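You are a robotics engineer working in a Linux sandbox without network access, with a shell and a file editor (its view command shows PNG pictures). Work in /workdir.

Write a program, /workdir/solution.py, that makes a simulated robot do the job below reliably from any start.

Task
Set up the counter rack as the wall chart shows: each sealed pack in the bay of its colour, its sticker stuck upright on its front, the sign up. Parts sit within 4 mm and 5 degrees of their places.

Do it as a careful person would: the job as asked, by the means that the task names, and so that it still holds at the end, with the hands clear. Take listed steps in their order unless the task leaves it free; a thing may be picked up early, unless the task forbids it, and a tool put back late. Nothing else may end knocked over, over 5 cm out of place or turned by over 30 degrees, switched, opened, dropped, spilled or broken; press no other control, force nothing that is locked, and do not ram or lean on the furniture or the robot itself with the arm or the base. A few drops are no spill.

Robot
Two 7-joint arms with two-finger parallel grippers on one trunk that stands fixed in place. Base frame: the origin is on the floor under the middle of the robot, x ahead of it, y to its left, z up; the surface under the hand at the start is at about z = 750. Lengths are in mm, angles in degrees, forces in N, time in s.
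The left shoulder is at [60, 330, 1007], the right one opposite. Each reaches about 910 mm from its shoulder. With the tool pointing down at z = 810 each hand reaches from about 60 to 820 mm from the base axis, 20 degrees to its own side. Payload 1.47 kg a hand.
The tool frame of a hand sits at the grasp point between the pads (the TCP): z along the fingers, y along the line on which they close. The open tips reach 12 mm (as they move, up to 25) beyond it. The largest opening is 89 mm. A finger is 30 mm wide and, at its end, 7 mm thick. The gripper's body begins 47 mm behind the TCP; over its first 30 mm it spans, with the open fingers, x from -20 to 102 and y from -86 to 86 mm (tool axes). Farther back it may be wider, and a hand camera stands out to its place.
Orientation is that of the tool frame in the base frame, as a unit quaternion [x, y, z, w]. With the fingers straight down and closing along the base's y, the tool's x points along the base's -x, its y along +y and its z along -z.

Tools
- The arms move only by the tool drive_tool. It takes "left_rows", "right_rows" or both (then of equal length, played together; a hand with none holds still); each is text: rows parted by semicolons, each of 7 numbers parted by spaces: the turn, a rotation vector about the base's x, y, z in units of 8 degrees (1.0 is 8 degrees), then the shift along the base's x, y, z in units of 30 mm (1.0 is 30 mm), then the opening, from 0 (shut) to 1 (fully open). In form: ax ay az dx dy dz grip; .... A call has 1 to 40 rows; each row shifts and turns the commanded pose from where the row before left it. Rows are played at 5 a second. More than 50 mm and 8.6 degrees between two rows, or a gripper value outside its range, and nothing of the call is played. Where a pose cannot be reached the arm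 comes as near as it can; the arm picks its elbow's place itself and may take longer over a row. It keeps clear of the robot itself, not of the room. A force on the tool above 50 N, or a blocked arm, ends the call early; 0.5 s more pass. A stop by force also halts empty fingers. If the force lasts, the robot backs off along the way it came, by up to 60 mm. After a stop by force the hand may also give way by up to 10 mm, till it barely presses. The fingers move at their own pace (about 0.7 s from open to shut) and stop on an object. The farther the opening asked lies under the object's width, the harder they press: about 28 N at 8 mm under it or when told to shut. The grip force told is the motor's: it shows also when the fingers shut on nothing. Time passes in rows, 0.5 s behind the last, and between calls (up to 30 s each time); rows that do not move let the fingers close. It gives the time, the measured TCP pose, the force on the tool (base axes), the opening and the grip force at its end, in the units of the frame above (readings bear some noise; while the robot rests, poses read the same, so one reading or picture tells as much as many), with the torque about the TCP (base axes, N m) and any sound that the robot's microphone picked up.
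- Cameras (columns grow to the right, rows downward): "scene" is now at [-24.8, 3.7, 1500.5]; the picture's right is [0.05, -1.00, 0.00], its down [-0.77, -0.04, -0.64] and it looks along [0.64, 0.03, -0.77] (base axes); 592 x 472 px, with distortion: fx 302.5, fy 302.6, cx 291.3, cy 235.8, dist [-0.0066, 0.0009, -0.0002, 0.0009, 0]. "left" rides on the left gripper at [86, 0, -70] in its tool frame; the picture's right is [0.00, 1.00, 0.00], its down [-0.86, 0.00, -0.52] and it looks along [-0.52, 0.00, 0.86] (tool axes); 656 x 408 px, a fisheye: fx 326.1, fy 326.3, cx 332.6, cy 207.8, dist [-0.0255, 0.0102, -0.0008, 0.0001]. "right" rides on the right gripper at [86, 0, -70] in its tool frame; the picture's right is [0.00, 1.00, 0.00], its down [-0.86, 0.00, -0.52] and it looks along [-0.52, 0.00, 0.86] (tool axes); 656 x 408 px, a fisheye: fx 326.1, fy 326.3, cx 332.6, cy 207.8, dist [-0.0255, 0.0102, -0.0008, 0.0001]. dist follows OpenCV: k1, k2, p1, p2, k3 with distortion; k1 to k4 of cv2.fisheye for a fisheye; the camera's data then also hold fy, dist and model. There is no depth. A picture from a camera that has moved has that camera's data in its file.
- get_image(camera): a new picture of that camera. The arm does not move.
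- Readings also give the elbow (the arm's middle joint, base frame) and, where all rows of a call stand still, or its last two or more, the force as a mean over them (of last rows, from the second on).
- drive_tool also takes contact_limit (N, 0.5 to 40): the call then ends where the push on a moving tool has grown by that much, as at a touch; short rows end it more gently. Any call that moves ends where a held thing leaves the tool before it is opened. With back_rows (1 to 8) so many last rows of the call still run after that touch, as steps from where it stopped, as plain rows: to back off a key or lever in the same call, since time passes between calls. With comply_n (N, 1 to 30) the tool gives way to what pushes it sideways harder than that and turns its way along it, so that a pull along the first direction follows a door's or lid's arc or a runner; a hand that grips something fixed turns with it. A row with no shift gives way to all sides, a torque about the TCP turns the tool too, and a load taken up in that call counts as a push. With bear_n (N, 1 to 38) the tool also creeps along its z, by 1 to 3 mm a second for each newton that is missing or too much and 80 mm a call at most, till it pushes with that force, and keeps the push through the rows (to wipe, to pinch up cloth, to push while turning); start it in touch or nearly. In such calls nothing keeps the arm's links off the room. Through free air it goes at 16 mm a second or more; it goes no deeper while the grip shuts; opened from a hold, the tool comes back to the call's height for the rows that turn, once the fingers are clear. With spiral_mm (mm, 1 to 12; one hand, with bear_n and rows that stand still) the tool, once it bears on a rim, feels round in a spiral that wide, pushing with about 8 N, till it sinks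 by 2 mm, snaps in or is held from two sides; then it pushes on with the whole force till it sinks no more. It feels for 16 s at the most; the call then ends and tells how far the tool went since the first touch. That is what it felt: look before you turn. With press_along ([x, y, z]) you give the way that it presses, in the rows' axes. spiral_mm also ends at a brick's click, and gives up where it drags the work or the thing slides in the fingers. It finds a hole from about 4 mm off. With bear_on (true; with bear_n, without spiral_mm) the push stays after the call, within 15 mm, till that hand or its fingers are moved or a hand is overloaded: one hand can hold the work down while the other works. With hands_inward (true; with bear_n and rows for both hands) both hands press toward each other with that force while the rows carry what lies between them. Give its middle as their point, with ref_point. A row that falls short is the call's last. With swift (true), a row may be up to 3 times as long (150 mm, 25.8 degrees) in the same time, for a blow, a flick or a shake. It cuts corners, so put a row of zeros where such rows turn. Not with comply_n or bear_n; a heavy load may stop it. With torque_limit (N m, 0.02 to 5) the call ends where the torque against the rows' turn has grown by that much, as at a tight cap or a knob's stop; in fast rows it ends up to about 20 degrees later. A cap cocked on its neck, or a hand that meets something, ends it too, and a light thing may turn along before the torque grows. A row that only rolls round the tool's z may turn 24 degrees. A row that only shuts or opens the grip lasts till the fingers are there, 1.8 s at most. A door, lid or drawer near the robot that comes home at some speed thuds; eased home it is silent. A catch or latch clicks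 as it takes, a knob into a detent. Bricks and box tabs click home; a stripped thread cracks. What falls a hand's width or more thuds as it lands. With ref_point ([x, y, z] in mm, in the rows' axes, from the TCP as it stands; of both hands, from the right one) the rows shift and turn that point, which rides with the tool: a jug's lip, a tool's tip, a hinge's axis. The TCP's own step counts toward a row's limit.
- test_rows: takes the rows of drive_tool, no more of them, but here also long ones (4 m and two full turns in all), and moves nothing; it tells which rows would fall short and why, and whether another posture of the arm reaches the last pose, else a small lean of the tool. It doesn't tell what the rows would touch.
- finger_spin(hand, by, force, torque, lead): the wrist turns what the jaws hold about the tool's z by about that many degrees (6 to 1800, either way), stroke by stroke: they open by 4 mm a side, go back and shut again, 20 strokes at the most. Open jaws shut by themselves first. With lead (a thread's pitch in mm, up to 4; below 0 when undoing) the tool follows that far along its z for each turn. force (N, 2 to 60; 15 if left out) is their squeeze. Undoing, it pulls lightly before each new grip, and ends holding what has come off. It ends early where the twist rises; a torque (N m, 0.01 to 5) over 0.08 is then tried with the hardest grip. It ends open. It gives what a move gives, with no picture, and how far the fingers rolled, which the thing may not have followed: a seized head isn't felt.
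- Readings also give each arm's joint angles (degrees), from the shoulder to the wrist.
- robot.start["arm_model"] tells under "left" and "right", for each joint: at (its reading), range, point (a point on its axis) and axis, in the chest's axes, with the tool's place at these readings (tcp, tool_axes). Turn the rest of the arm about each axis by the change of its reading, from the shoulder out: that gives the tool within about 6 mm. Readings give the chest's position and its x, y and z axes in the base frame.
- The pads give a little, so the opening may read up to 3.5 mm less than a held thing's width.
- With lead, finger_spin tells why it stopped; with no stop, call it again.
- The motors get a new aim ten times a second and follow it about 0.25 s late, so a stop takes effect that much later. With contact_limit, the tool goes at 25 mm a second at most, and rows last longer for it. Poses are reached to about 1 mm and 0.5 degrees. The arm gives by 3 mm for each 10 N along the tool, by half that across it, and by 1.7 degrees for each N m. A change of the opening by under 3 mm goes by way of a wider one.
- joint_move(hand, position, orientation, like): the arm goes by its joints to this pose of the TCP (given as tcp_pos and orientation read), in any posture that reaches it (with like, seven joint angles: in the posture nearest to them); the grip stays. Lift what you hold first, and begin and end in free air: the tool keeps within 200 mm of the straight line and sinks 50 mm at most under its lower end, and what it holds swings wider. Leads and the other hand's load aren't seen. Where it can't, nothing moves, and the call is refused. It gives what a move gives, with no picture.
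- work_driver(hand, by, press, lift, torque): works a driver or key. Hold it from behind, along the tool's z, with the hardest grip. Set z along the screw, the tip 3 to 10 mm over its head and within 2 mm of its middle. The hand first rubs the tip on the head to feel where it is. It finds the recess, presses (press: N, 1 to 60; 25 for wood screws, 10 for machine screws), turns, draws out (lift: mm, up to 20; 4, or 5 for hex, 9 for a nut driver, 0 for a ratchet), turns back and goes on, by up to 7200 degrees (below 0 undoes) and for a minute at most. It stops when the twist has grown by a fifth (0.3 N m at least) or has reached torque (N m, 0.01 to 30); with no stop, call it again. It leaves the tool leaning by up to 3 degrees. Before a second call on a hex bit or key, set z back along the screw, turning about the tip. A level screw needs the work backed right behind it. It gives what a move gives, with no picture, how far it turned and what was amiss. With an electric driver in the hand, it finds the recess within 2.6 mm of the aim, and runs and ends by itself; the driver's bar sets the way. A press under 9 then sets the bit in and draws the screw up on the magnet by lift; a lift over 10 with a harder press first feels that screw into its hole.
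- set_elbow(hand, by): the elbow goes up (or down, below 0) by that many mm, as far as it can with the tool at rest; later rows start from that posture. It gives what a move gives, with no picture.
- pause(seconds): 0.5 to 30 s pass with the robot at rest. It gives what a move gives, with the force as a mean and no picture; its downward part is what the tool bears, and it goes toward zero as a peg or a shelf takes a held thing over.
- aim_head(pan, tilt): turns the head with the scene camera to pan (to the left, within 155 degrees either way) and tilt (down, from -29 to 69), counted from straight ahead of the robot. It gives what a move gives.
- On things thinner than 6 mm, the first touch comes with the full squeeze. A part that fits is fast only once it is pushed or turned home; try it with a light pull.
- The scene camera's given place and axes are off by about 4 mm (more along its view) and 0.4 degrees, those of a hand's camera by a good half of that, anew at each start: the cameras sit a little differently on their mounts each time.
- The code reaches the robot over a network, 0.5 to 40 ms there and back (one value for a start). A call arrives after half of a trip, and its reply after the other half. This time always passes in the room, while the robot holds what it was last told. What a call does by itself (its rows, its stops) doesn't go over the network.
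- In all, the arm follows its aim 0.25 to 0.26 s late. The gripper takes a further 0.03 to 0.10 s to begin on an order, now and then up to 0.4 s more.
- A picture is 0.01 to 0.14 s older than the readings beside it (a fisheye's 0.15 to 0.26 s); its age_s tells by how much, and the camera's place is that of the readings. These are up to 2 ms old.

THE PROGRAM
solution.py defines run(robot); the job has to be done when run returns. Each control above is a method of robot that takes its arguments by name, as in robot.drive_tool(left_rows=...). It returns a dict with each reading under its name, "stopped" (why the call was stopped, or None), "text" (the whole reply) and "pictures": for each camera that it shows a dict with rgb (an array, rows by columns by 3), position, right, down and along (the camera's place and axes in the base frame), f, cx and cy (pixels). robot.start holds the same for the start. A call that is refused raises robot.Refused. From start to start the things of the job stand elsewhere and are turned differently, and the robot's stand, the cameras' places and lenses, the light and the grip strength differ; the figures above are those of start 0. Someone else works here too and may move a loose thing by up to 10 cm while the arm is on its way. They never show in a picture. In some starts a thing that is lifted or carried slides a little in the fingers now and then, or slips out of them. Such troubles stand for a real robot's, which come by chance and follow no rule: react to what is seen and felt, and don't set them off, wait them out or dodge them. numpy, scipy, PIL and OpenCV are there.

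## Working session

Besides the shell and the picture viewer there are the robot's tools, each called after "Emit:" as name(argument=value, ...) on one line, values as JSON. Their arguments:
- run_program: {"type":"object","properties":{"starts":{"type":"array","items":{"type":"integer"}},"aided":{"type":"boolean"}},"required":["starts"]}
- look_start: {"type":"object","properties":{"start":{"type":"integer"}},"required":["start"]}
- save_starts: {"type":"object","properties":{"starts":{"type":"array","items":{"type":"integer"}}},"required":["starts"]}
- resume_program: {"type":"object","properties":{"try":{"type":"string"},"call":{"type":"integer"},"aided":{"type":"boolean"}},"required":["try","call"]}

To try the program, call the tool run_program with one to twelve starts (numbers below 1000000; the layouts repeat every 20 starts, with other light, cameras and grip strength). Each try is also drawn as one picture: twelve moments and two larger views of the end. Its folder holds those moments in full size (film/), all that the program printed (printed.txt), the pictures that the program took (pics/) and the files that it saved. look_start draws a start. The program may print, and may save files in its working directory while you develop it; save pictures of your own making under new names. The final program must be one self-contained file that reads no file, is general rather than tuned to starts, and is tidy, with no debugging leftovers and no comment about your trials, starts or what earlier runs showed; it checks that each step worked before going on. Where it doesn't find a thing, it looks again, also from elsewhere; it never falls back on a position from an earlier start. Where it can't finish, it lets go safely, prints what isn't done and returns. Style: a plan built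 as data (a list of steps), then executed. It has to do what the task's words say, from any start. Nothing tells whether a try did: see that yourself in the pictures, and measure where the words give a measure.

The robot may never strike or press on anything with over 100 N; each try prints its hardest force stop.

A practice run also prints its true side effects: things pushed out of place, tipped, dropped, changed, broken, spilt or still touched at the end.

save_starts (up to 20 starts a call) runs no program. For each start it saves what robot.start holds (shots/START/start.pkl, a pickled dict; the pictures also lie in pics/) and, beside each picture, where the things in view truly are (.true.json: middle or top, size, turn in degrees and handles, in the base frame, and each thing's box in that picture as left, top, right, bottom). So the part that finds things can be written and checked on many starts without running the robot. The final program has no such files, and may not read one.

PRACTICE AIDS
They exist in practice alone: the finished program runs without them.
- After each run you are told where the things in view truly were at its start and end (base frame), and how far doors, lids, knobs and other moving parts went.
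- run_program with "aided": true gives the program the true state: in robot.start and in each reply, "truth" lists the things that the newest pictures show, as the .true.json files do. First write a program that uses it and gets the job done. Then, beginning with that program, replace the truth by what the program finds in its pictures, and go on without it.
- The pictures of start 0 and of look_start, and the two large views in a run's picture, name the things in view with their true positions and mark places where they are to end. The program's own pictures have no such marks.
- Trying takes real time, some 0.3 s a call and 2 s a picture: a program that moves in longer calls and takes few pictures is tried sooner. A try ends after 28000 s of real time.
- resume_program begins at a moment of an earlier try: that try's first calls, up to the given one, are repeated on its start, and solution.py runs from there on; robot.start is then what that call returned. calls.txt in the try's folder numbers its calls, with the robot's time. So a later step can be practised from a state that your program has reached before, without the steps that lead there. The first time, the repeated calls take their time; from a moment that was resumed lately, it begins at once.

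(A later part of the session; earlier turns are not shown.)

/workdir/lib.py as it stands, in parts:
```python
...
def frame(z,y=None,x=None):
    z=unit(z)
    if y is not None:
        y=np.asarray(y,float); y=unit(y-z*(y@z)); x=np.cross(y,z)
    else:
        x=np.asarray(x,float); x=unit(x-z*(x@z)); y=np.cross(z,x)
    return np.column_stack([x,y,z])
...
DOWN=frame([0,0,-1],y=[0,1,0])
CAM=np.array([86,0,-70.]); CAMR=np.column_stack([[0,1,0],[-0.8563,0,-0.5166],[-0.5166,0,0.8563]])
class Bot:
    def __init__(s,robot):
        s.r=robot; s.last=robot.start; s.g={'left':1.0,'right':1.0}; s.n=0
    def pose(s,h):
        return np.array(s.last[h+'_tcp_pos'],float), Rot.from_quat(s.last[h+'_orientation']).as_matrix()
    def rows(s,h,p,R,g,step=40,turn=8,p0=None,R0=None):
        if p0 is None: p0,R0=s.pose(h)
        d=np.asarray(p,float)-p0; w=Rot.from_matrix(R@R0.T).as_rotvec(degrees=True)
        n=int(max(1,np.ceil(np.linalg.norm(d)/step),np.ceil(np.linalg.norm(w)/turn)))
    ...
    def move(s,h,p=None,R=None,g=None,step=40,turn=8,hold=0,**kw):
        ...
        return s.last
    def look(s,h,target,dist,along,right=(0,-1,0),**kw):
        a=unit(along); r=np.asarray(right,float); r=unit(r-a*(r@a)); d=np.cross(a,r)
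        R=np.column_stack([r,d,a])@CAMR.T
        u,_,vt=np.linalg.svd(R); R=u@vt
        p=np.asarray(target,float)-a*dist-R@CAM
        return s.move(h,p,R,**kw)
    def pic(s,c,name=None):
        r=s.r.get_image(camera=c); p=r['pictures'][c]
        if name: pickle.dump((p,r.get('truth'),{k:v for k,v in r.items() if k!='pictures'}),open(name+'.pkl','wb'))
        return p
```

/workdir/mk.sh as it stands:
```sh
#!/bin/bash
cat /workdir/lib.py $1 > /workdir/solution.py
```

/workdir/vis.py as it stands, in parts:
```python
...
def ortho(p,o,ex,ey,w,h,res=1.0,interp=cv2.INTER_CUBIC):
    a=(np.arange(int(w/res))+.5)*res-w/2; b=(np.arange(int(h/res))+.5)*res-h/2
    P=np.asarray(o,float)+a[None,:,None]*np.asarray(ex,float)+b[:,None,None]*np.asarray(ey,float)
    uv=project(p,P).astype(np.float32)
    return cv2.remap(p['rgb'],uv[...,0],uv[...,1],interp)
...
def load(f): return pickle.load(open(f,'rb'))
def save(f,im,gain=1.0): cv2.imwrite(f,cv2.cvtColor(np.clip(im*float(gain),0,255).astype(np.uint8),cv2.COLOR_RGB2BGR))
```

View /workdir/tmp/a.png

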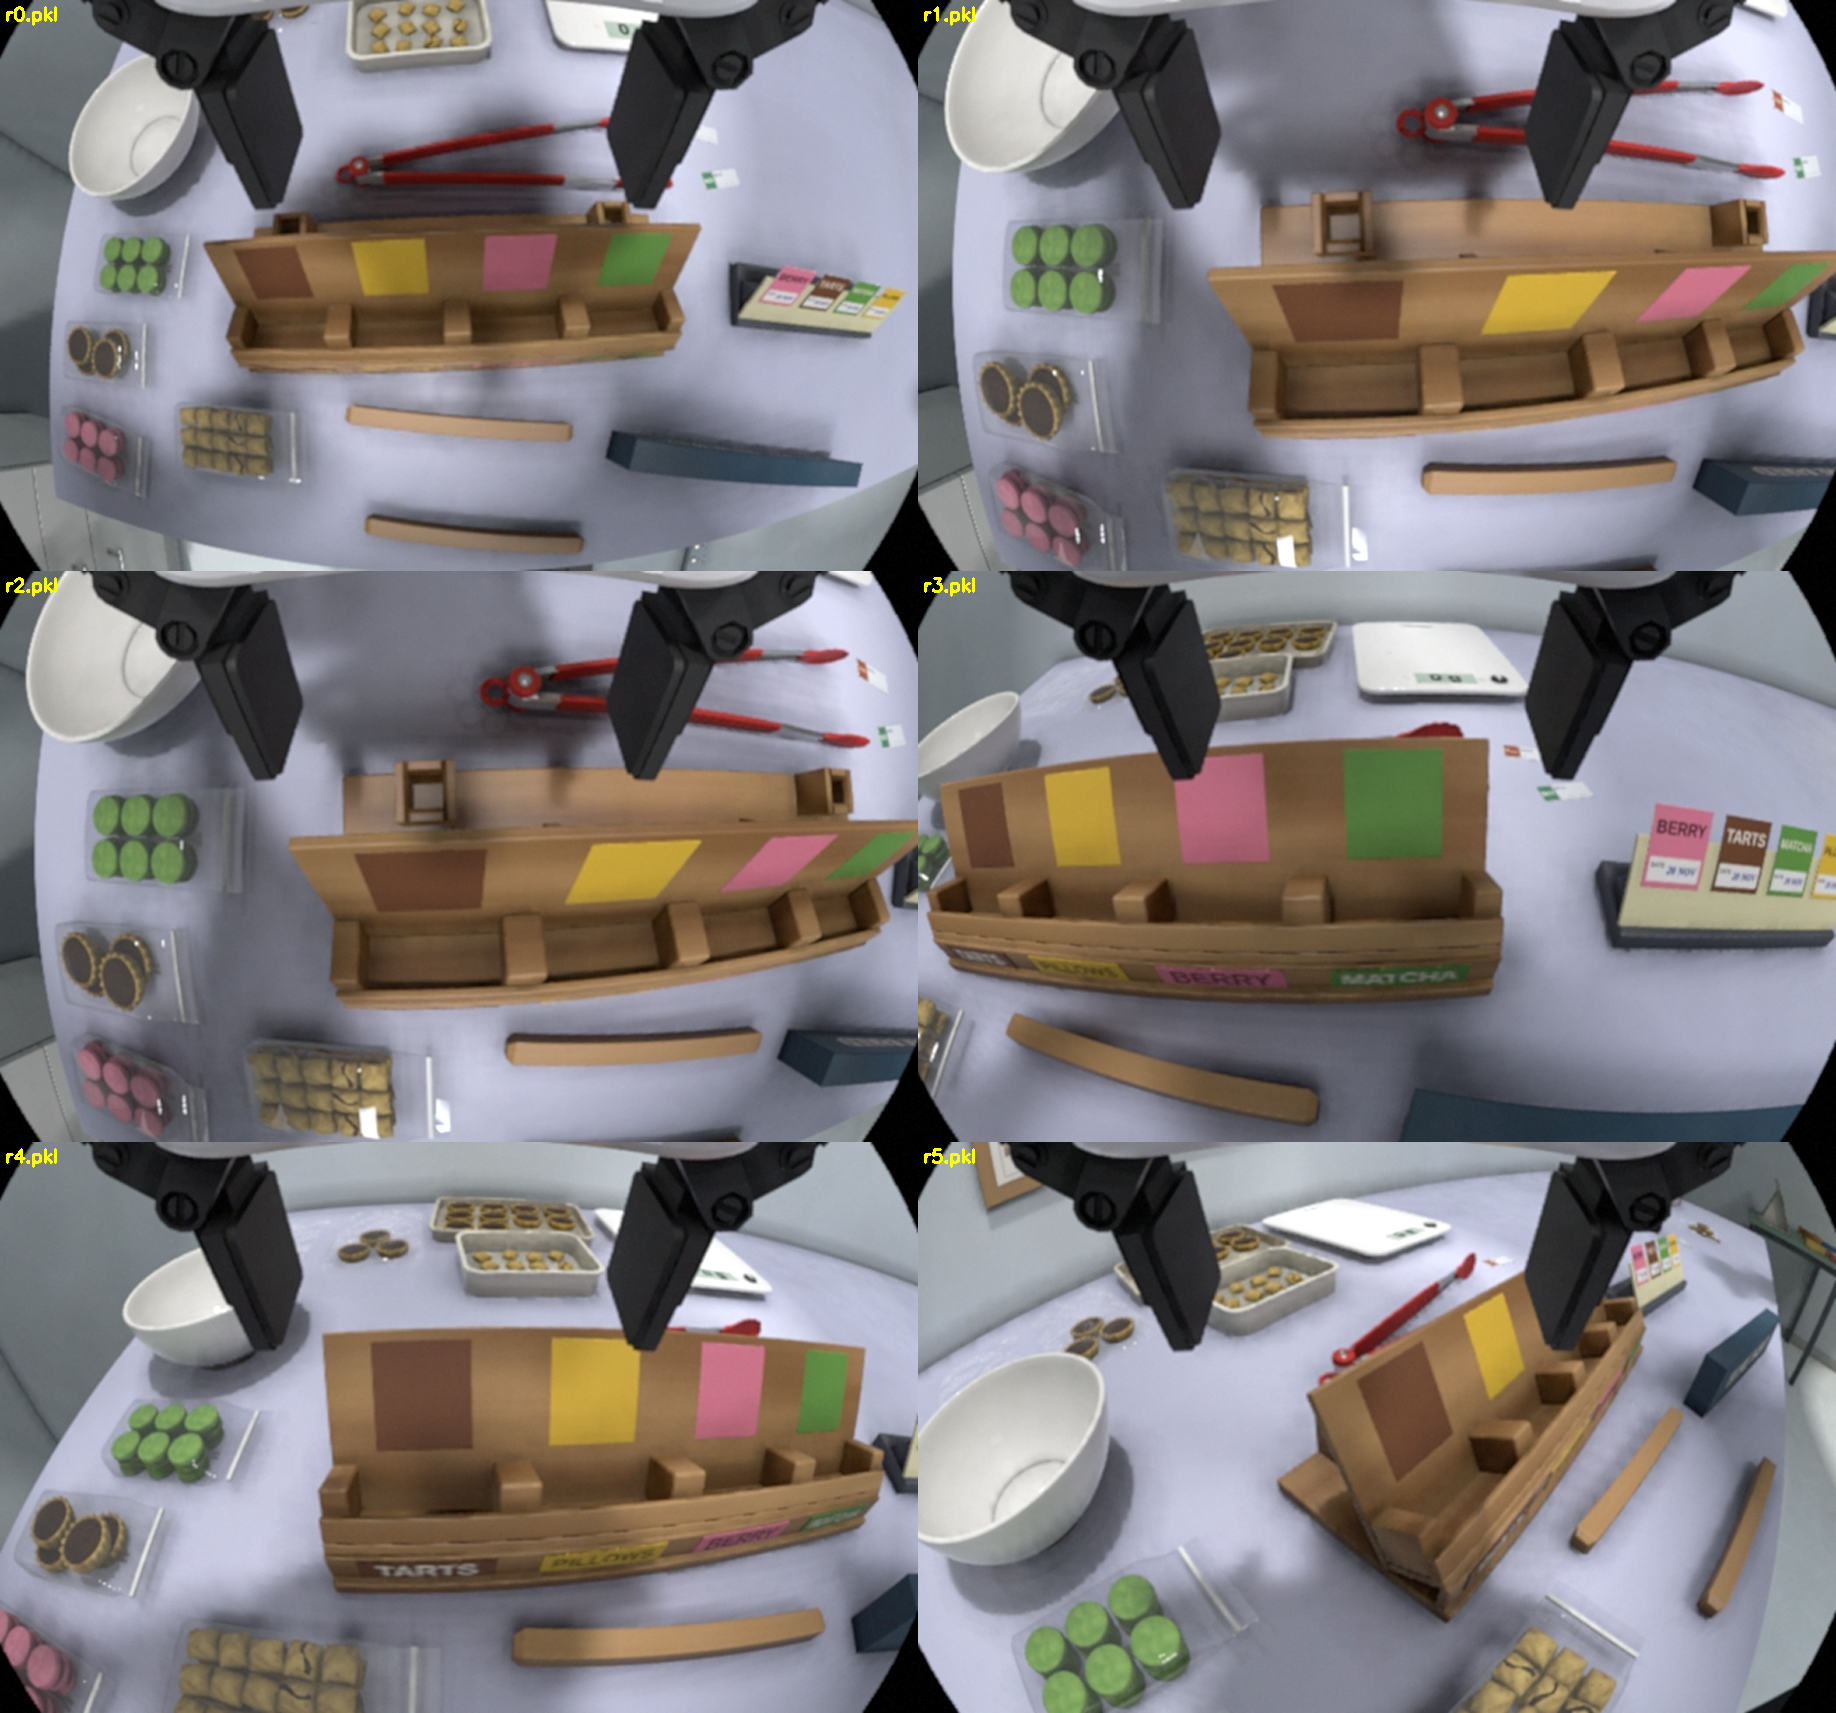

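View /workdir/tmp/b.png

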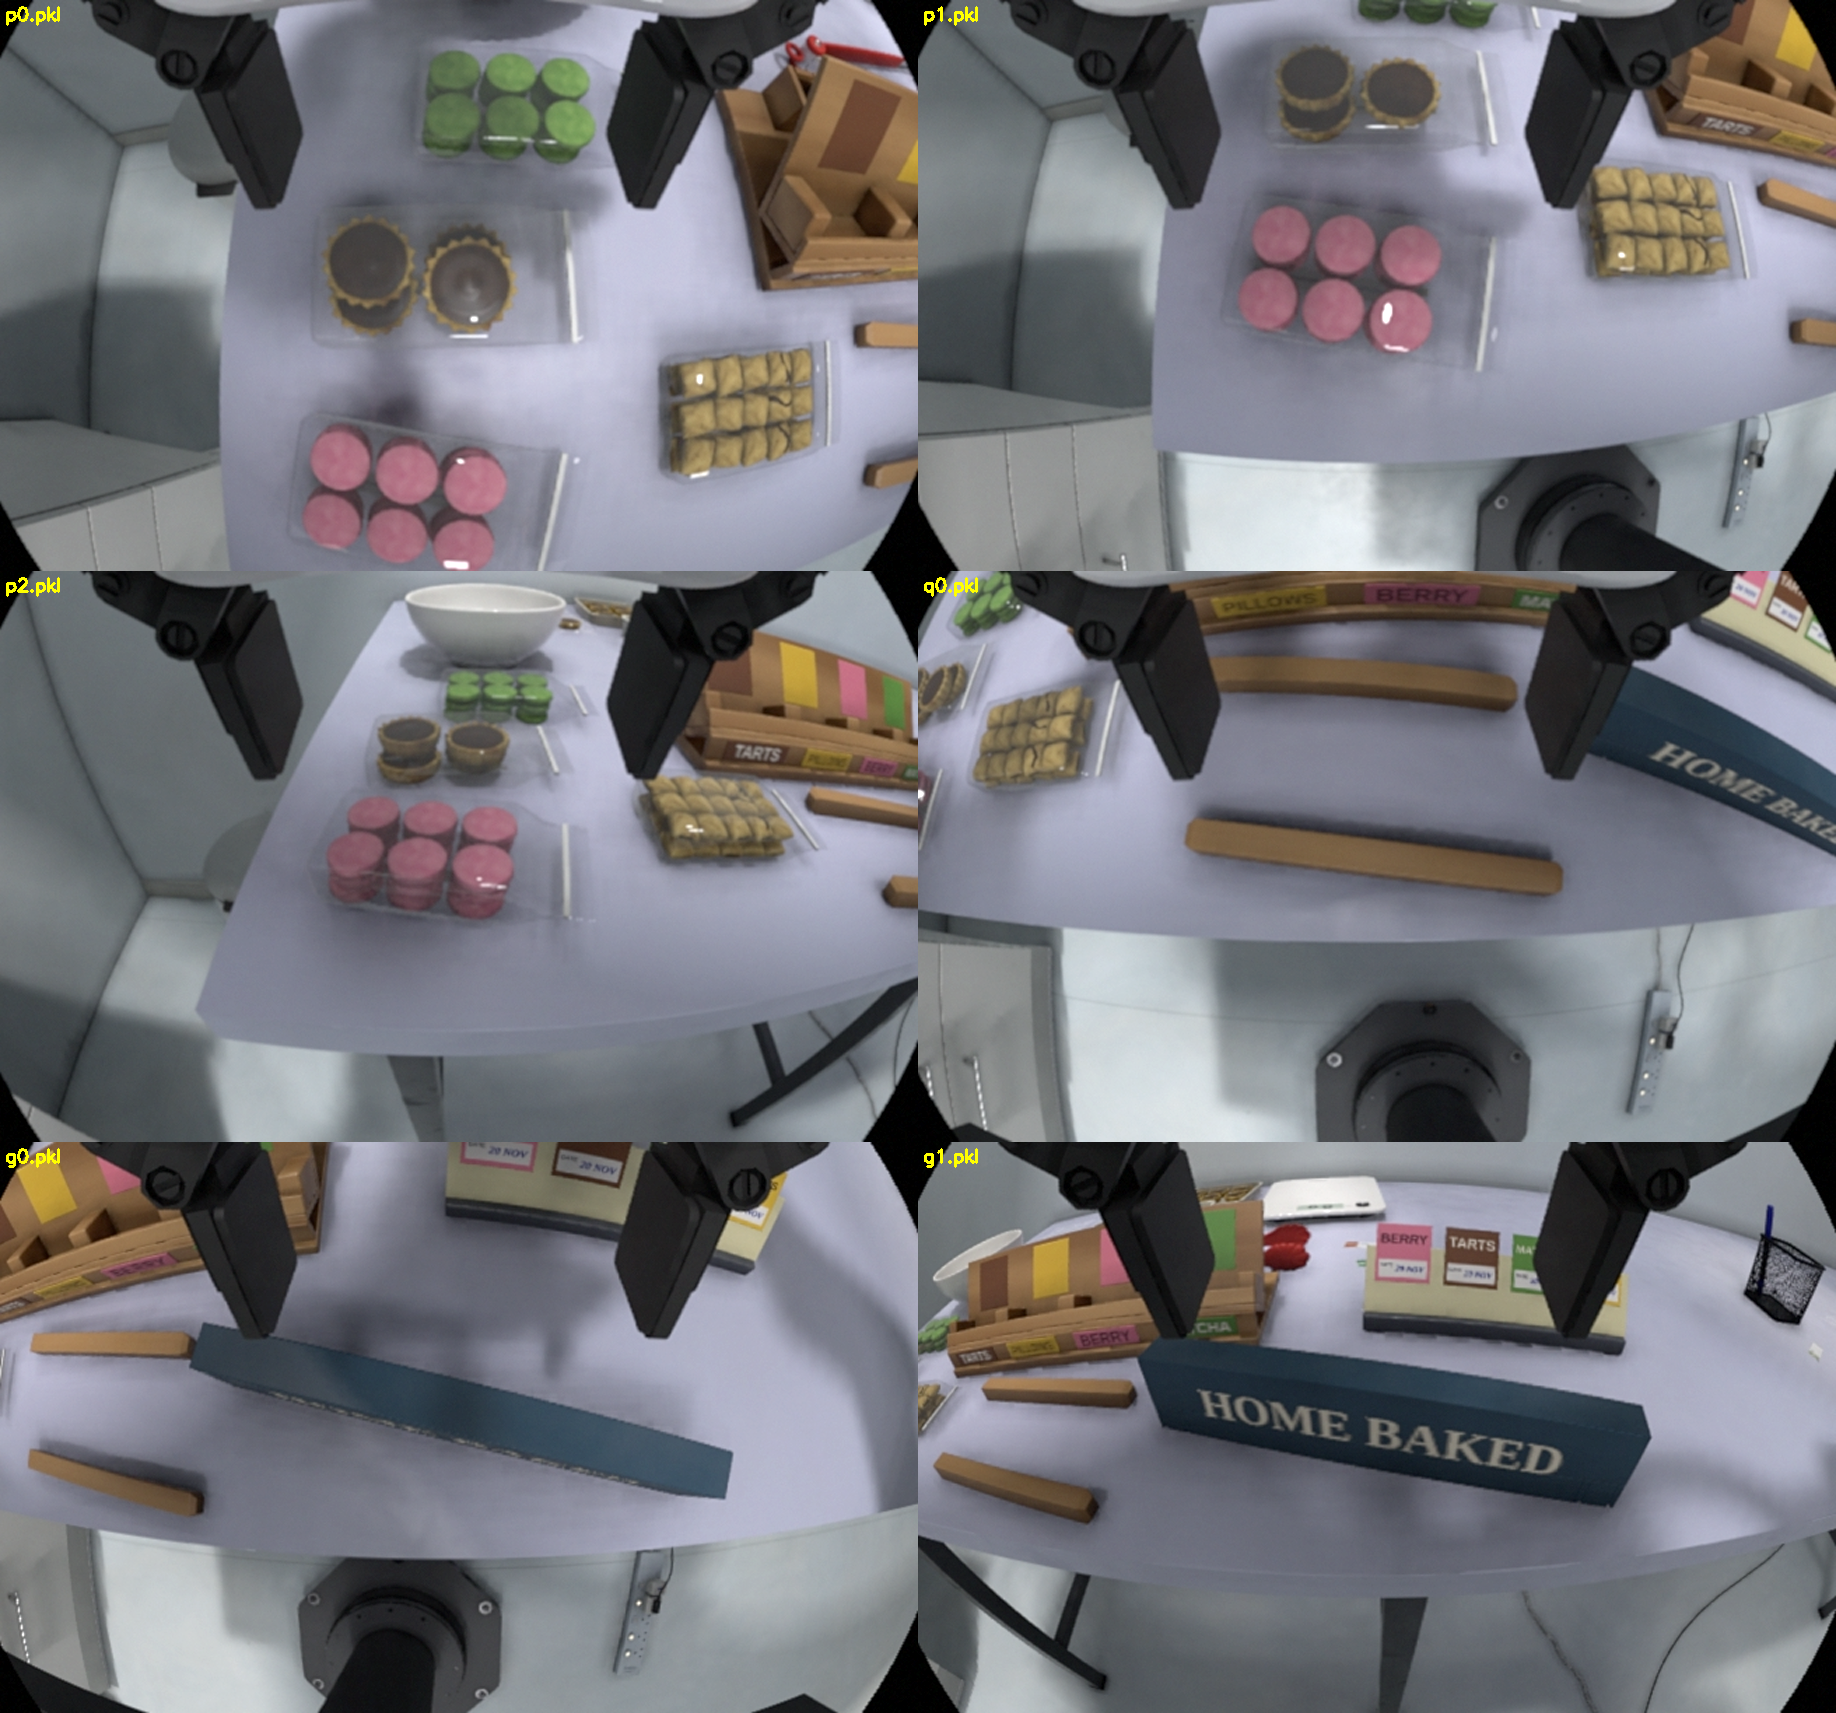

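View /workdir/tmp/c.png

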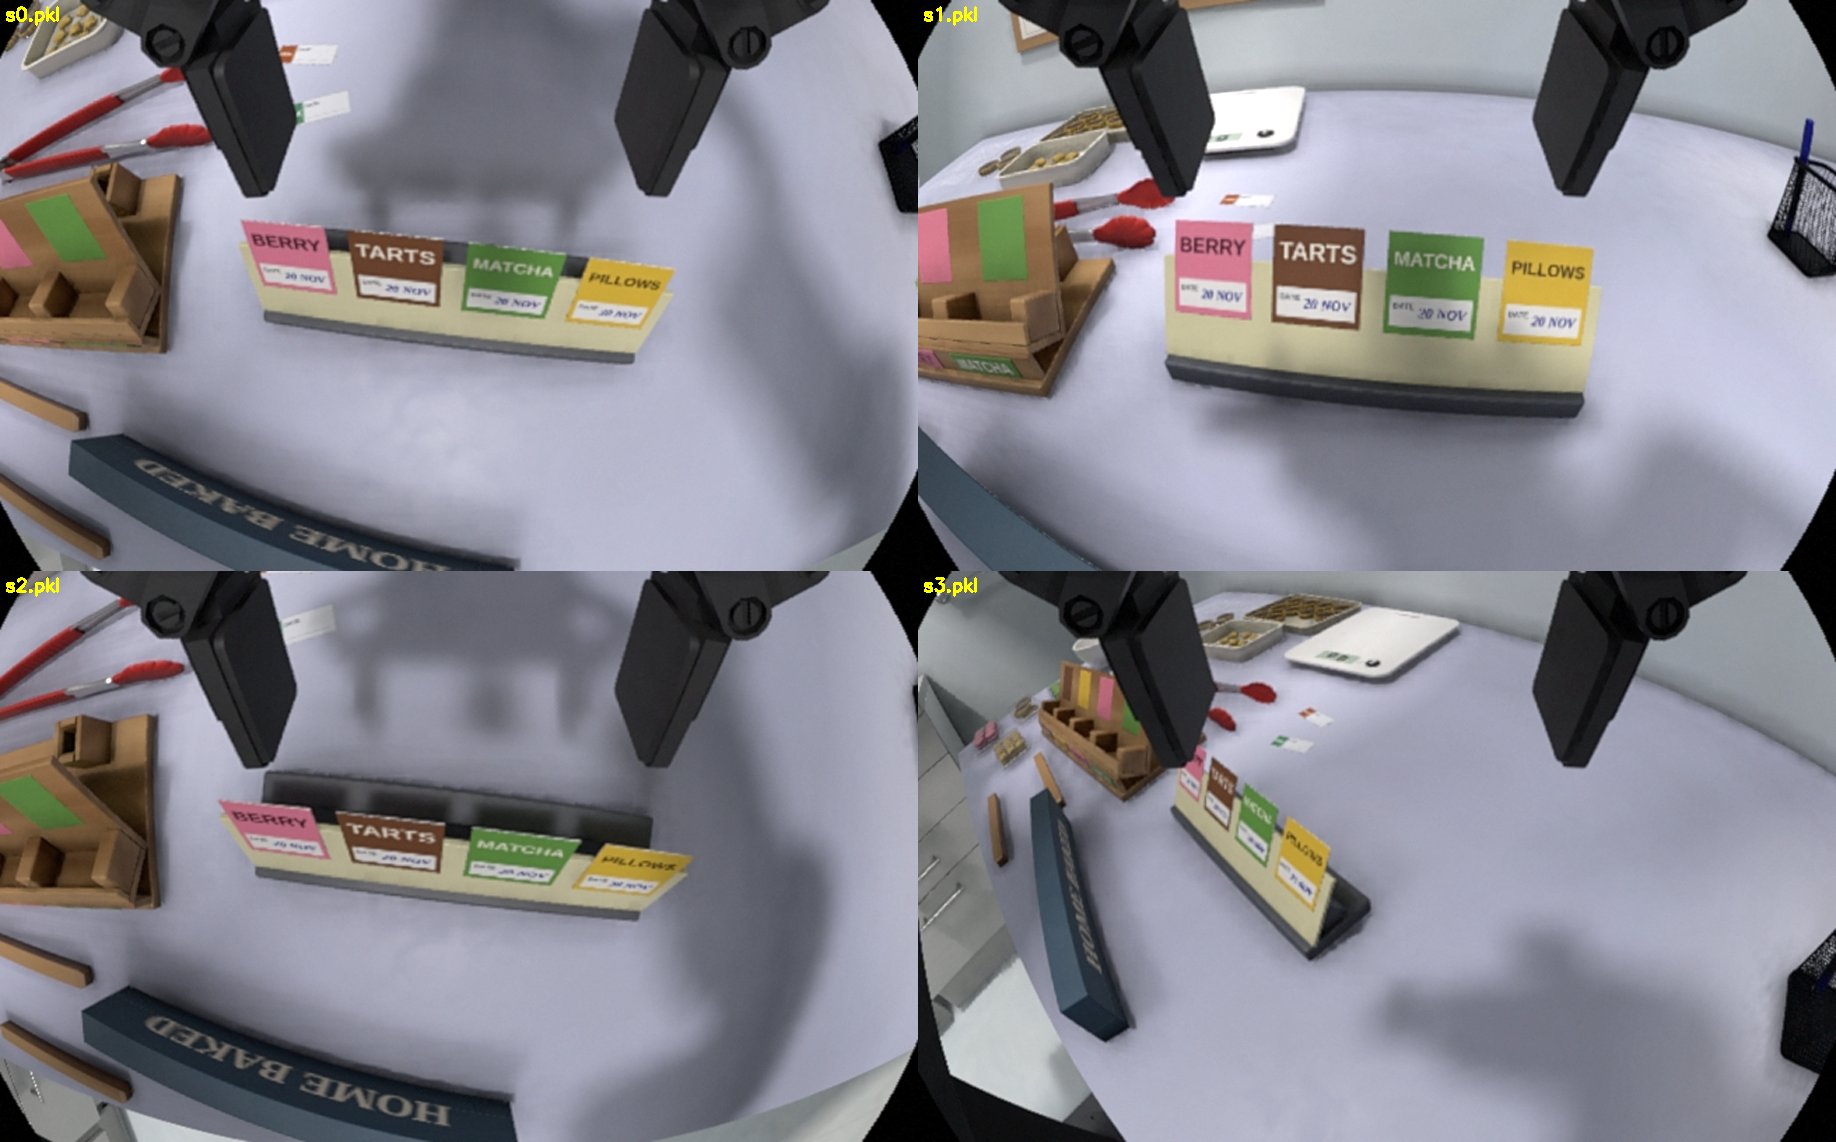

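```bash
cd /workdir; cat >> vis.py <<'E'
def gridview(p,o,ex,ey,a0,a1,b0,b1,res=0.25,step=10,gain=1.5):
    """plane o+a*ex+b*ey, b up"""
    o=np.asarray(o,float); ex=np.asarray(ex,float); ey=np.asarray(ey,float)
    im=ortho(p,o+ex*(a0+a1)/2+ey*(b0+b1)/2,ex,-ey,a1-a0,b1-b0,res)
    im=np.clip(im*float(gain),0,255).astype(np.uint8); ov=im.copy()
    for a in range(int(np.ceil(a0/step))*step,int(a1)+1,step):
        x=int(round((a-a0)/res-.5)); cv2.line(ov,(x,0),(x,im.shape[0]),(0,255,255),1)
    for b in range(int(np.ceil(b0/step))*step,int(b1)+1,step):
        y=int(round((b1-b)/res-.5)); cv2.line(ov,(0,y),(im.shape[1],y),(0,255,255),1)
    im=cv2.addWeighted(im,0.75,ov,0.25,0)
    for a in range(int(np.ceil(a0/step/2))*step*2,int(a1)+1,step*2):
        cv2.putText(im,str(a),(int((a-a0)/res)-8,im.shape[0]-3),0,0.38,(255,255,0),1)
    for b in range(int(np.ceil(b0/step/2))*step*2,int(b1)+1,step*2):
        cv2.putText(im,str(b),(0,int((b1-b)/res)+4),0,0.38,(255,255,0),1)
    return im
def axes(yaw):
    c,s=np.cos(np.radians(yaw)),np.sin(np.radians(yaw)); return np.array([c,s,0]),np.array([-s,c,0]),np.array([0,0,1.])
E
python3 -c "
from vis import *
D='runs/004_start2/'
o=np.array([576,125,750.]); U,V,Z=axes(-88)
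L=lambda n:load(D+n+'.pkl')[0]
ims=[gridview(L(n),o+U*u,V,Z,-70,70,-5,105) for n,u in [('r5',-164),('p0',-164),('s0',164),('s2',164)]]
save('tmp/a.png',np.vstack([np.hstack(ims[:2]),np.hstack(ims[2:])]))
"; cat runs/004_start2/printed.txt | head -5
```

```text
right -> [ 400 -450 1050] err [-0.7  3.   0.1] 0.3 F [0.3, -0.3, 0.3] w 88.9 0.1 stop None J [40.0, -36.3, -44.4, 124.8, -24.5, 83.5, -175.5]
left -> [574.4 125.  995.2] err [0.2 2.1 2.5] 0.2 F [0.6, 0.4, -0.7] w 88.9 0.0 stop None J [167.2, -47.0, -120.2, 61.0, -27.1, 106.1, -142.0]
left -> [633.5 235.  881.6] err [-6.2 -0.6 -2.6] 0.2 F [-0.4, 0.0, 0.6] w 88.9 0.0 stop None J [175.9, -73.4, -119.8, 25.5, -45.4, 122.3, -158.7]
left -> [633.5  15.  881.6] err [ -6.8 218.3  -3.4] 0.2 F [-0.3, 0.1, 0.0] w 88.9 0.0 stop None J [174.6, -72.8, -119.2, 28.1, -45.3, 121.5, -157.7]
left -> [527.8  15.  897.2] err [ 4.6  1.1 -2.6] 0.4 F [0.9, 0.0, -0.6] w 88.9 0.1 stop None J [151.4, -64.3, -88.7, 107.0, -78.5, 81.3, -100.5]
```

View /workdir/tmp/a.png

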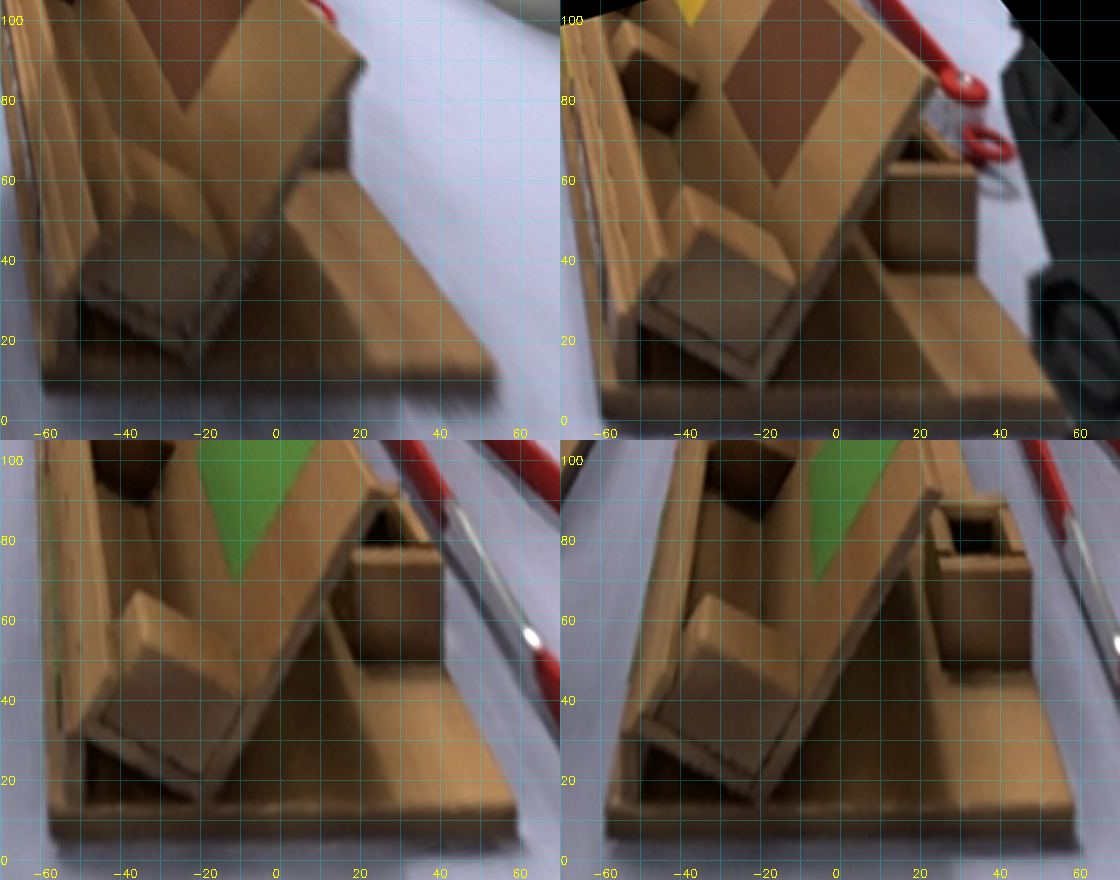

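```bash
cd /workdir; cat > kin.py <<'E'
import numpy as np, pickle
from scipy.spatial.transform import Rotation as Rot
from lib import unit,frame,rot,DOWN
class Arm:
    def __init__(s,start,h):
        m=start['arm_model'][h]; s.at=np.array(m['at']); s.rng=np.array(m['range'])
        c=np.array(start['chest position']); A=np.array(start['chest axes']).T
        s.pt=np.array(m['point'])@A.T+c; s.ax=np.array(m['axis'])@A.T; s.ax/=np.linalg.norm(s.ax,axis=1)[:,None]
        s.tcp=A@np.array(m['tcp'])+c; s.R=A@np.array(m['tool_axes']).T
    def fk(s,q):
        Rs=Rot.from_rotvec(s.ax*np.radians(q-s.at)[:,None]).as_matrix()
        R=np.eye(3); t=np.zeros(3); P=np.zeros((7,3)); A=np.zeros((7,3))
        for i in range(7):
            P[i]=R@s.pt[i]+t; A[i]=R@s.ax[i]
            t=R@(s.pt[i]-Rs[i]@s.pt[i])+t; R=R@Rs[i]
        return R@s.tcp+t,R@s.R,P,A
    def ik(s,p,R,q0,rest=None,n=80):
        q=np.array(q0,float)
        for it in range(n):
            p1,R1,P,A=s.fk(q)
            e=np.r_[(p-p1)/300,Rot.from_matrix(R@R1.T).as_rotvec()]
            J=np.vstack([np.cross(A,p1-P).T/300,A.T])
            Ji=J.T@np.linalg.inv(J@J.T+2e-3*np.eye(6))
            dq=Ji@e
            if rest is not None and it<n-15: dq+=(np.eye(7)-np.linalg.pinv(J)@J)@(np.radians(rest-q)*0.3)
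            dq*=min(1,0.3/(np.abs(dq).max()+1e-9))
            q=np.clip(q+np.degrees(dq),s.rng[:,0]+3,s.rng[:,1]-3)
        p1,R1,P,A=s.fk(q)
        return q,np.linalg.norm(p-p1)+300*Rot.from_matrix(R@R1.T).magnitude()
E
python3 -c "
from kin import *
from vis import load
st=pickle.load(open('shots/2/start.pkl','rb'))
for n in ['r0','r1','r3','r4','p0','p2','q0','s0','s1','g0','g1']:
    p,_,r=load('runs/004_start2/'+n+'.pkl'); h='left' if n[0] in 'rpq' else 'right'
    a=Arm(st,h); f=a.fk(np.array(r[h+'_joint angles']))
    R=Rot.from_quat(r[h+'_orientation']).as_matrix()
    print(n,np.round(f[0]-r[h+'_tcp_pos'],1),np.round(Rot.from_matrix(f[1]@R.T).as_rotvec(degrees=True),2),np.round(R.T@(p['position']-r[h+'_tcp_pos']),2),np.round(R.T@p['along'],4),p['age_s'])
for h in ['left','right']:
  a=Arm(st,h); f=a.fk(np.zeros(7)); print(np.round(f[0]),np.round(f[1],2),np.round(f[2]),np.round(f[3],2),sep='\n')
for s in range(0,20,3):
  st=pickle.load(open(f'shots/{s}/start.pkl','rb'))
  for h in ['left','right']:
    p=st['pictures'][h]; R=Rot.from_quat(st[h+'_orientation']).as_matrix()
    print(s,h,np.round(R.T@(p['position']-st[h+'_tcp_pos']),1),np.round(R.T@p['along'],3),p['f'],p['cx'],p['cy'],p['rgb'].shape,st[h+'_joint angles'])
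"
```

```text
Traceback (most recent call last):
  File "<string>", line 7, in <module>
    a=Arm(st,h); f=a.fk(np.array(r[h+'_joint angles']))
                                 ~^^^^^^^^^^^^^^^^^^^
KeyError: 'left_joint angles'
```

```bash
cd /workdir; python3 -c "
from kin import *
from vis import load
print(load('runs/004_start2/r0.pkl')[2].keys(), load('runs/004_start2/r0.pkl')[2]['text'])
st=pickle.load(open('shots/2/start.pkl','rb'))
for h in ['left','right']:
  a=Arm(st,h); f=a.fk(np.zeros(7)); print(np.round(f[0]),np.round(f[1],2).tolist(),np.round(f[2]).tolist(),np.round(f[3],2).tolist(),sep='\n')
for s in range(0,20,3):
  st=pickle.load(open(f'shots/{s}/start.pkl','rb'))
  for h in ['left','right']:
    p=st['pictures'][h]; R=Rot.from_quat(st[h+'_orientation']).as_matrix()
    print(s,h,np.round(R.T@(p['position']-st[h+'_tcp_pos']),1),np.round(R.T@p['along'],3),p['f'],p['cx'],p['cy'],p['rgb'].shape,st[h+'_joint angles'])
"
```

```text
dict_keys(['stopped', 'text', 'taken', 'truth']) taken
[ -41.  330. 1889.]
[[-1.0, -0.0, -0.0], [0.0, -1.0, -0.0], [-0.0, -0.0, 1.0]]
[[60.0, 330.0, 1007.0], [60.0, 330.0, 1007.0], [60.0, 330.0, 1300.0], [113.0, 330.0, 1300.0], [35.0, 330.0, 1642.0], [35.0, 330.0, 1642.0], [-41.0, 330.0, 1739.0]]
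[[0.0, 0.0, -1.0], [0.0, 1.0, 0.0], [0.0, -0.0, -1.0], [0.0, 1.0, -0.0], [-0.0, 0.0, -1.0], [0.0, 1.0, -0.0], [0.0, 0.0, -1.0]]
[ -41. -330. 1889.]
[[-1.0, -0.0, 0.0], [0.0, -1.0, -0.0], [0.0, -0.0, 1.0]]
[[60.0, -330.0, 1007.0], [60.0, -330.0, 1007.0], [60.0, -330.0, 1300.0], [112.0, -330.0, 1300.0], [35.0, -330.0, 1642.0], [35.0, -330.0, 1642.0], [-41.0, -330.0, 1739.0]]
[[0.0, 0.0, 1.0], [0.0, 1.0, 0.0], [-0.0, 0.0, 1.0], [0.0, 1.0, -0.0], [0.0, 0.0, 1.0], [0.0, 1.0, -0.0], [0.0, -0.0, 1.0]]
0 left [ 85.    0.  -69.9] [-0.517 -0.     0.856] 326.1 332.6 207.8 (408, 656, 3) [35.3, -28.7, -17.0, 129.5, -8.3, 78.3, -158.1]
0 right [ 85.8   1.  -70.4] [-0.517 -0.     0.856] 326.1 332.6 207.8 (408, 656, 3) [-47.7, -15.3, 9.4, 113.1, 2.5, 82.0, 141.0]
3 left [ 86.2   0.6 -69.9] [-0.518 -0.001  0.856] 326.1 332.6 207.8 (408, 656, 3) [38.3, -20.4, -15.9, 125.8, -5.7, 73.9, -155.1]
3 right [ 86.2  -0.6 -70. ] [-0.517 -0.001  0.856] 326.1 332.6 207.8 (408, 656, 3) [60.0, -25.4, -22.0, 120.8, -9.3, 83.1, -139.0]
6 left [ 84.9   0.3 -69.6] [-0.516  0.     0.857] 326.1 332.6 207.8 (408, 656, 3) [27.1, -6.1, 2.0, 115.4, 0.2, 70.7, -151.0]
6 right [ 86.2   1.4 -69.7] [-0.516  0.     0.857] 326.1 332.6 207.8 (408, 656, 3) [95.9, -41.7, -54.8, 112.1, -33.0, 94.3, -133.6]
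9 left [ 85.    0.3 -69.9] [-0.517 -0.001  0.856] 326.1 332.6 207.8 (408, 656, 3) [60.5, -20.6, -21.2, 113.8, -7.3, 85.6, -138.8]
9 right [ 85.6   1.4 -70. ] [-0.517 -0.001  0.856] 326.1 332.6 207.8 (408, 656, 3) [86.4, -40.1, -60.0, 121.3, -34.2, 82.9, -141.8]
12 left [ 86.1   0.5 -69.6] [-0.516  0.     0.857] 326.1 332.6 207.8 (408, 656, 3) [61.1, -23.2, -22.3, 118.6, -8.7, 83.2, -138.6]
12 right [ 86.7  -0.5 -69.8] [-0.516  0.     0.857] 326.1 332.6 207.8 (408, 656, 3) [-55.6, -15.4, 7.5, 119.8, 2.1, 75.5, 131.2]
15 left [ 86.3   0.5 -69.9] [-0.516 -0.001  0.856] 326.1 332.6 207.8 (408, 656, 3) [61.3, -26.6, -22.9, 118.8, -10.1, 86.0, -138.7]
15 right [ 86.3  -0.5 -69.8] [-0.516 -0.001  0.856] 326.1 332.6 207.8 (408, 656, 3) [-56.1, -15.4, 7.3, 118.7, 2.0, 76.7, 130.5]
18 left [ 85.1   0.4 -69.6] [-0.517 -0.001  0.856] 326.1 332.6 207.8 (408, 656, 3) [68.7, -34.7, -28.5, 122.0, -15.7, 89.3, -135.2]
18 right [ 86.    1.  -70.2] [-0.517 -0.001  0.856] 326.1 332.6 207.8 (408, 656, 3) [42.7, -13.3, -4.2, 115.9, -1.0, 77.4, -141.1]
```

```bash
cd /workdir; python3 - <<'E'
s=open('lib.py').read()
k=open('kin.py').read()
k=k[k.index('class Arm'):]
s=s.replace("class Bot:",k+'''    def best(s,p,R,q0):
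        sg=1 if s.ax[0][2]>0 else -1
        az=sg*np.degrees(np.arctan2(p[1]-s.pt[0][1],p[0]-s.pt[0][0])); out=[]
        for d in (0,50,-50):
            for j7 in (-120,0,120):
                seed=np.array([az+d,-abs(d)*.4,-d*.8,110,0,70,j7]); rest=seed.copy()
                q,e=s.ik(p,R,seed,rest,50)
                if e<1.5:
                    m=np.minimum(q-s.rng[:,0],s.rng[:,1]-q)
                    out.append((np.sum(np.maximum(0,30-m)**2)/10+np.abs(q-q0).max()/10+abs(q[2])/10+abs(q[4])/20,q))
        return min(out,key=lambda o:o[0])[1] if out else None
class Bot:''')
s=s.replace("s.n=0","s.n=0; s.arm={h:Arm(robot.start,h) for h in ('left','right')} if 'arm_model' in robot.start else None")
s=s.replace("        return s.move(h,p,R,**kw)\n","        return s.goto(h,p,R)\n")
s=s.replace("    def look(",'''    def goto(s,h,p,R):
        p=np.asarray(p,float)
        q=s.arm[h].best(p,R,np.array(s.last[h+'_joint angles']))
        if q is None: print('no ik',h,p); return None
        try: s.last=s.r.joint_move(hand=h,position=[float(v) for v in p],orientation=[float(v) for v in Rot.from_matrix(R).as_quat()],like=[float(v) for v in q])
        except s.r.Refused as e: print('refused',e); return None
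        p1,R1=s.pose(h); e0=p1-p
        s.last=s.r.pause(seconds=0.6)
        p1,R1=s.pose(h)
        print(h,'=>',np.round(p,1),'err',np.round(e0,1),np.round(p1-p,1),round(np.degrees(Rot.from_matrix(R1@R.T).magnitude()),1),'stop',s.last['stopped'],'J',s.last[h+'_joint angles'],np.round(q),s.last['clock'])
        return s.last
    def look(''')
s=s.replace("{k:v for k,v in r.items() if k!='pictures'}","{k:v for k,v in s.last.items() if k!='pictures'}")
open('lib.py','w').write(s)
E
cat > e3.py <<'E'
def run(robot):
    b=Bot(robot)
    T={}
    for t in robot.start['truth']: T.setdefault(t['name'],[]).append(t)
    b.goto('right',[400,-500,1050],DOWN)
    rk=np.array(T['counter rack'][0]['centre'])
    Y=[0,1,0]
    def v(h,n,*a,**k):
        if b.look(h,*a,**k): b.pic(h,n)
    v('left','r0',rk,300,[0.5,0,-1],right=Y)
    v('left','r1',rk+[30,115,0],200,[0.1,0,-1],right=Y)
    v('left','r2',rk+[0,80,0],220,[1,0,-0.8],right=Y)
    b.move('left',b.pose('left')[0]+[0,0,80])
    v('left','r3',rk+[0,150,0],230,[0.0,-1,-0.7],right=[1,0,0])
    b.move('left',b.pose('left')[0]+[0,0,100])
    v('left','r4',rk+[0,0,0],260,[0.0,-0.3,-1],right=[1,0,0])
    v('left','r5',rk+[20,80,0],260,[-0.3,-0.1,-1],right=[0,-1,0])
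    b.goto('left',[400,400,1050],DOWN)
    v('right','r6',rk+[30,-115,0],200,[0.1,0,-1],right=Y)
    v('right','r7',rk+[0,-80,0],220,[1,0,-0.8],right=Y)
    b.move('right',b.pose('right')[0]+[0,0,120])
    v('right','r8',rk+[0,-150,10],240,[0.0,1,-0.9],right=[-1,0,0])
    b.move('right',b.pose('right')[0]+[0,0,120])
    v('right','r9',rk+[20,-80,0],260,[-0.3,0.1,-1],right=[0,-1,0])
    b.goto('right',[450,-300,1050],DOWN)
    b.goto('left',[450,100,1050],frame([0,0,-1],x=[0,1,0]))
    v('right','h0',[450,100,1090],260,[0,1,-0.1],right=[-1,0,0])
    for g in (0.72,0.16,0):
        b.move('left',g=g,hold=3); b.pic('right','h%d'%(g*100+1)); b.pic('left','f%d'%(g*100+1))
    b.move('left',R=frame([0,0,-1],x=[1,0,0]),hold=2); b.pic('right','h2')
E
./mk.sh e3.py
```

```text
(no output)
```

Emit:
run_program(starts=[19], aided=true)

```text
start 19: the program ran to its end; ended at 80 s after 50 calls; force stops 0; side effects: none; picture: runs/005_start19/film.png
truly, at the start (base frame, mm): counter rack middle [578.0, -3.0, 796.0], turned -90.0 degrees; sealed tart pack middle [512.0, 293.0, 763.0], turned -178.0 degrees; tart sticker middle [590.0, -305.0, 805.0], turned -102.0 degrees; sealed pillow biscuit pack middle [435.0, 158.0, 763.0], turned 138.0 degrees; pillow biscuit sticker middle [568.0, -403.0, 805.0], turned -102.0 degrees; sealed berry biscuit pack middle [422.0, 314.0, 763.0], turned 175.0 degrees; berry biscuit sticker middle [601.0, -256.0, 805.0], turned -102.0 degrees; sealed matcha biscuit pack middle [593.0, 249.0, 763.0], turned 171.0 degrees; matcha biscuit sticker middle [579.0, -354.0, 805.0], turned -102.0 degrees; sign post middle [414.0, -16.0, 757.0], turned -117.0 degrees; sign post middle [462.0, -27.0, 757.0], turned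 -121.0 degrees; shop sign middle [439.0, -272.0, 776.0], turned -75.0 degrees; weighing bowl middle [720.0, 270.0, 784.0], turned -90.0 degrees; sticker stand middle [584.0, -330.0, 780.0], turned -102.0 degrees; tongs middle [700.0, -75.0, 765.0], turned -84.0 degrees
truly, at the end (base frame, mm): counter rack middle [578.0, -3.0, 796.0], turned -90.0 degrees; sealed tart pack middle [512.0, 293.0, 763.0], turned -178.0 degrees; tart sticker middle [590.0, -305.0, 805.0], turned -102.0 degrees; sealed pillow biscuit pack middle [435.0, 158.0, 763.0], turned 138.0 degrees; pillow biscuit sticker middle [568.0, -403.0, 805.0], turned -102.0 degrees; sealed berry biscuit pack middle [422.0, 314.0, 763.0], turned 175.0 degrees; berry biscuit sticker middle [601.0, -256.0, 805.0], turned -102.0 degrees; sealed matcha biscuit pack middle [593.0, 249.0, 763.0], turned 171.0 degrees; matcha biscuit sticker middle [579.0, -354.0, 805.0], turned -102.0 degrees; sign post middle [414.0, -16.0, 757.0], turned -117.0 degrees; sign post middle [462.0, -27.0, 757.0], turned -121.0 degrees; shop sign middle [439.0, -272.0, 776.0], turned -75.0 degrees; tongs middle [700.0, -75.0, 765.0], turned -84.0 degrees; weighing bowl middle [720.0, 270.0, 784.0], turned -90.0 degrees
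2, 0.4] w 88.8 0.0 stop None J [1.6, 9.0, 0.0, 103.7, 25.8, 68.6, 81.8]
left => [578.    5.8 955.8] err [0.5 0.2 0.1] [-0.3  0.3 -0.2] 0.1 stop None J [39.6, 37.4, -4.9, 65.7, -8.7, 85.5, 126.8] [ 39.  37.  -4.  66.  -9.  86. 127.] 26.6
left => [606.6  91.8 955.2] err [ 0.2 -0.1 -0.3] [ 0.3 -0.3 -0.3] 0.1 stop None J [25.3, 14.4, -1.3, 105.7, -1.8, 44.7, 27.3] [ 27.  14.  -3. 106.  -1.  45.  27.] 30.8
left => [ 400.  400. 1050.] err [-0.1 -0.3 -0.5] [ 0.1 -0.4 -0.3] 0.3 stop None J [-59.0, -33.9, 36.0, 127.3, 19.6, 81.6, 149.2] [-60. -34.  37. 127.  20.  82. 149.] 35.5
no ik right [ 635.77512932 -118.          894.89244854]
right => [511.1 -83.  897.5] err [ 0.2  0.5 -0. ] [0.2 0.2 0.1] 0.2 stop None J [27.3, 3.9, 3.7, 130.4, -21.3, 30.0, -131.9] [  30.    4.    1.  131.  -21.   30. -132.] 43.7
right -> [ 511.3  -82.8 1017.6] err [-0.7 -0.1 -0.9] 0.1 F [0.4, 1.0, 0.5] w 88.8 0.0 stop None J [27.4, -5.2, 4.9, 120.3, -13.6, 48.5, -140.0]
right => [ 578.  -228.7  924.6] err [ 0.   0.3 -0.1] [-0.1  0.4 -0.1] 0.1 stop None J [3.5, 12.3, 1.4, 110.4, 19.8, 57.5, 84.0] [  3.  12.   2. 110.  20.  57.  84.] 51.5
right -> [ 577.9 -228.3 1044.5] err [ 1.1 -1.7 -0.5] 0.0 F [-1.0, 0.0, -0.3] w 88.8 0.1 stop None J [3.1, 8.0, 0.7, 96.3, 17.4, 75.2, 89.3]
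right => [606.6 -97.8 955.2] err [-0.3 -0.7  0.7] [-0.3 -0.5  0.5] 0.2 stop None J [24.9, 13.7, -1.6, 106.7, -1.7, 44.4, 26.7] [ 26.  14.  -3. 106.  -1.  45.  26.] 57.6
right => [ 450. -300. 1050.] err [0.2 0.  0.1] [0.1 0.  0.2] 0.2 stop None J [-78.9, -46.8, 57.8, 117.8, 38.3, 91.4, 149.5] [-80. -49.  58. 118.  39.  93. 148.] 62.2
left => [ 450.  100. 1050.] err [0.1 1.1 0.2] [0.1 1.2 0.2] 0.3 stop None J [-15.6, -7.2, 43.3, 108.9, 5.1, 76.7, 116.2] [-16.  -7.  44. 109.   5.  76. 116.] 66.1
right => [ 450.   -51.1 1142.8] err [-0.3  0.5 -0.4] [-0.1  0.4 -0.4] 0.1 stop None J [-9.9, -16.3, 20.9, 119.0, 61.0, 74.9, 84.2] [-11. -16.  22. 119.  61.  75.  84.] 70.4
left -> [ 450.1  101.2 1050.2] err [-0.2 -0.9 -0.1] 0.0 F [0.3, -0.7, 0.6] w 63.8 0.0 stop None J [-15.5, -7.1, 43.4, 108.8, 5.0, 76.7, 116.4]
left -> [ 449.9  100.3 1050.1] err [ 0.  -0.1  0. ] 0.0 F [-0.8, 0.8, 0.0] w 14.4 0.1 stop None J [-15.5, -7.1, 43.4, 108.8, 5.0, 76.7, 116.4]
left -> [ 449.9  100.2 1050.1] err [-0.1  0.   0. ] 0.0 F [0.6, -0.4, -0.1] w 0.1 18.1 stop None J [-15.5, -7.1, 43.4, 108.8, 5.0, 76.7, 116.4]
left -> [ 449.8  100.2 1050.1] err [0.4 0.8 0.5] 0.2 F [0.2, -0.1, -0.5] w 0.1 17.9 stop None J [-8.1, -6.6, 36.4, 109.0, 4.0, 76.4, 27.3]
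```

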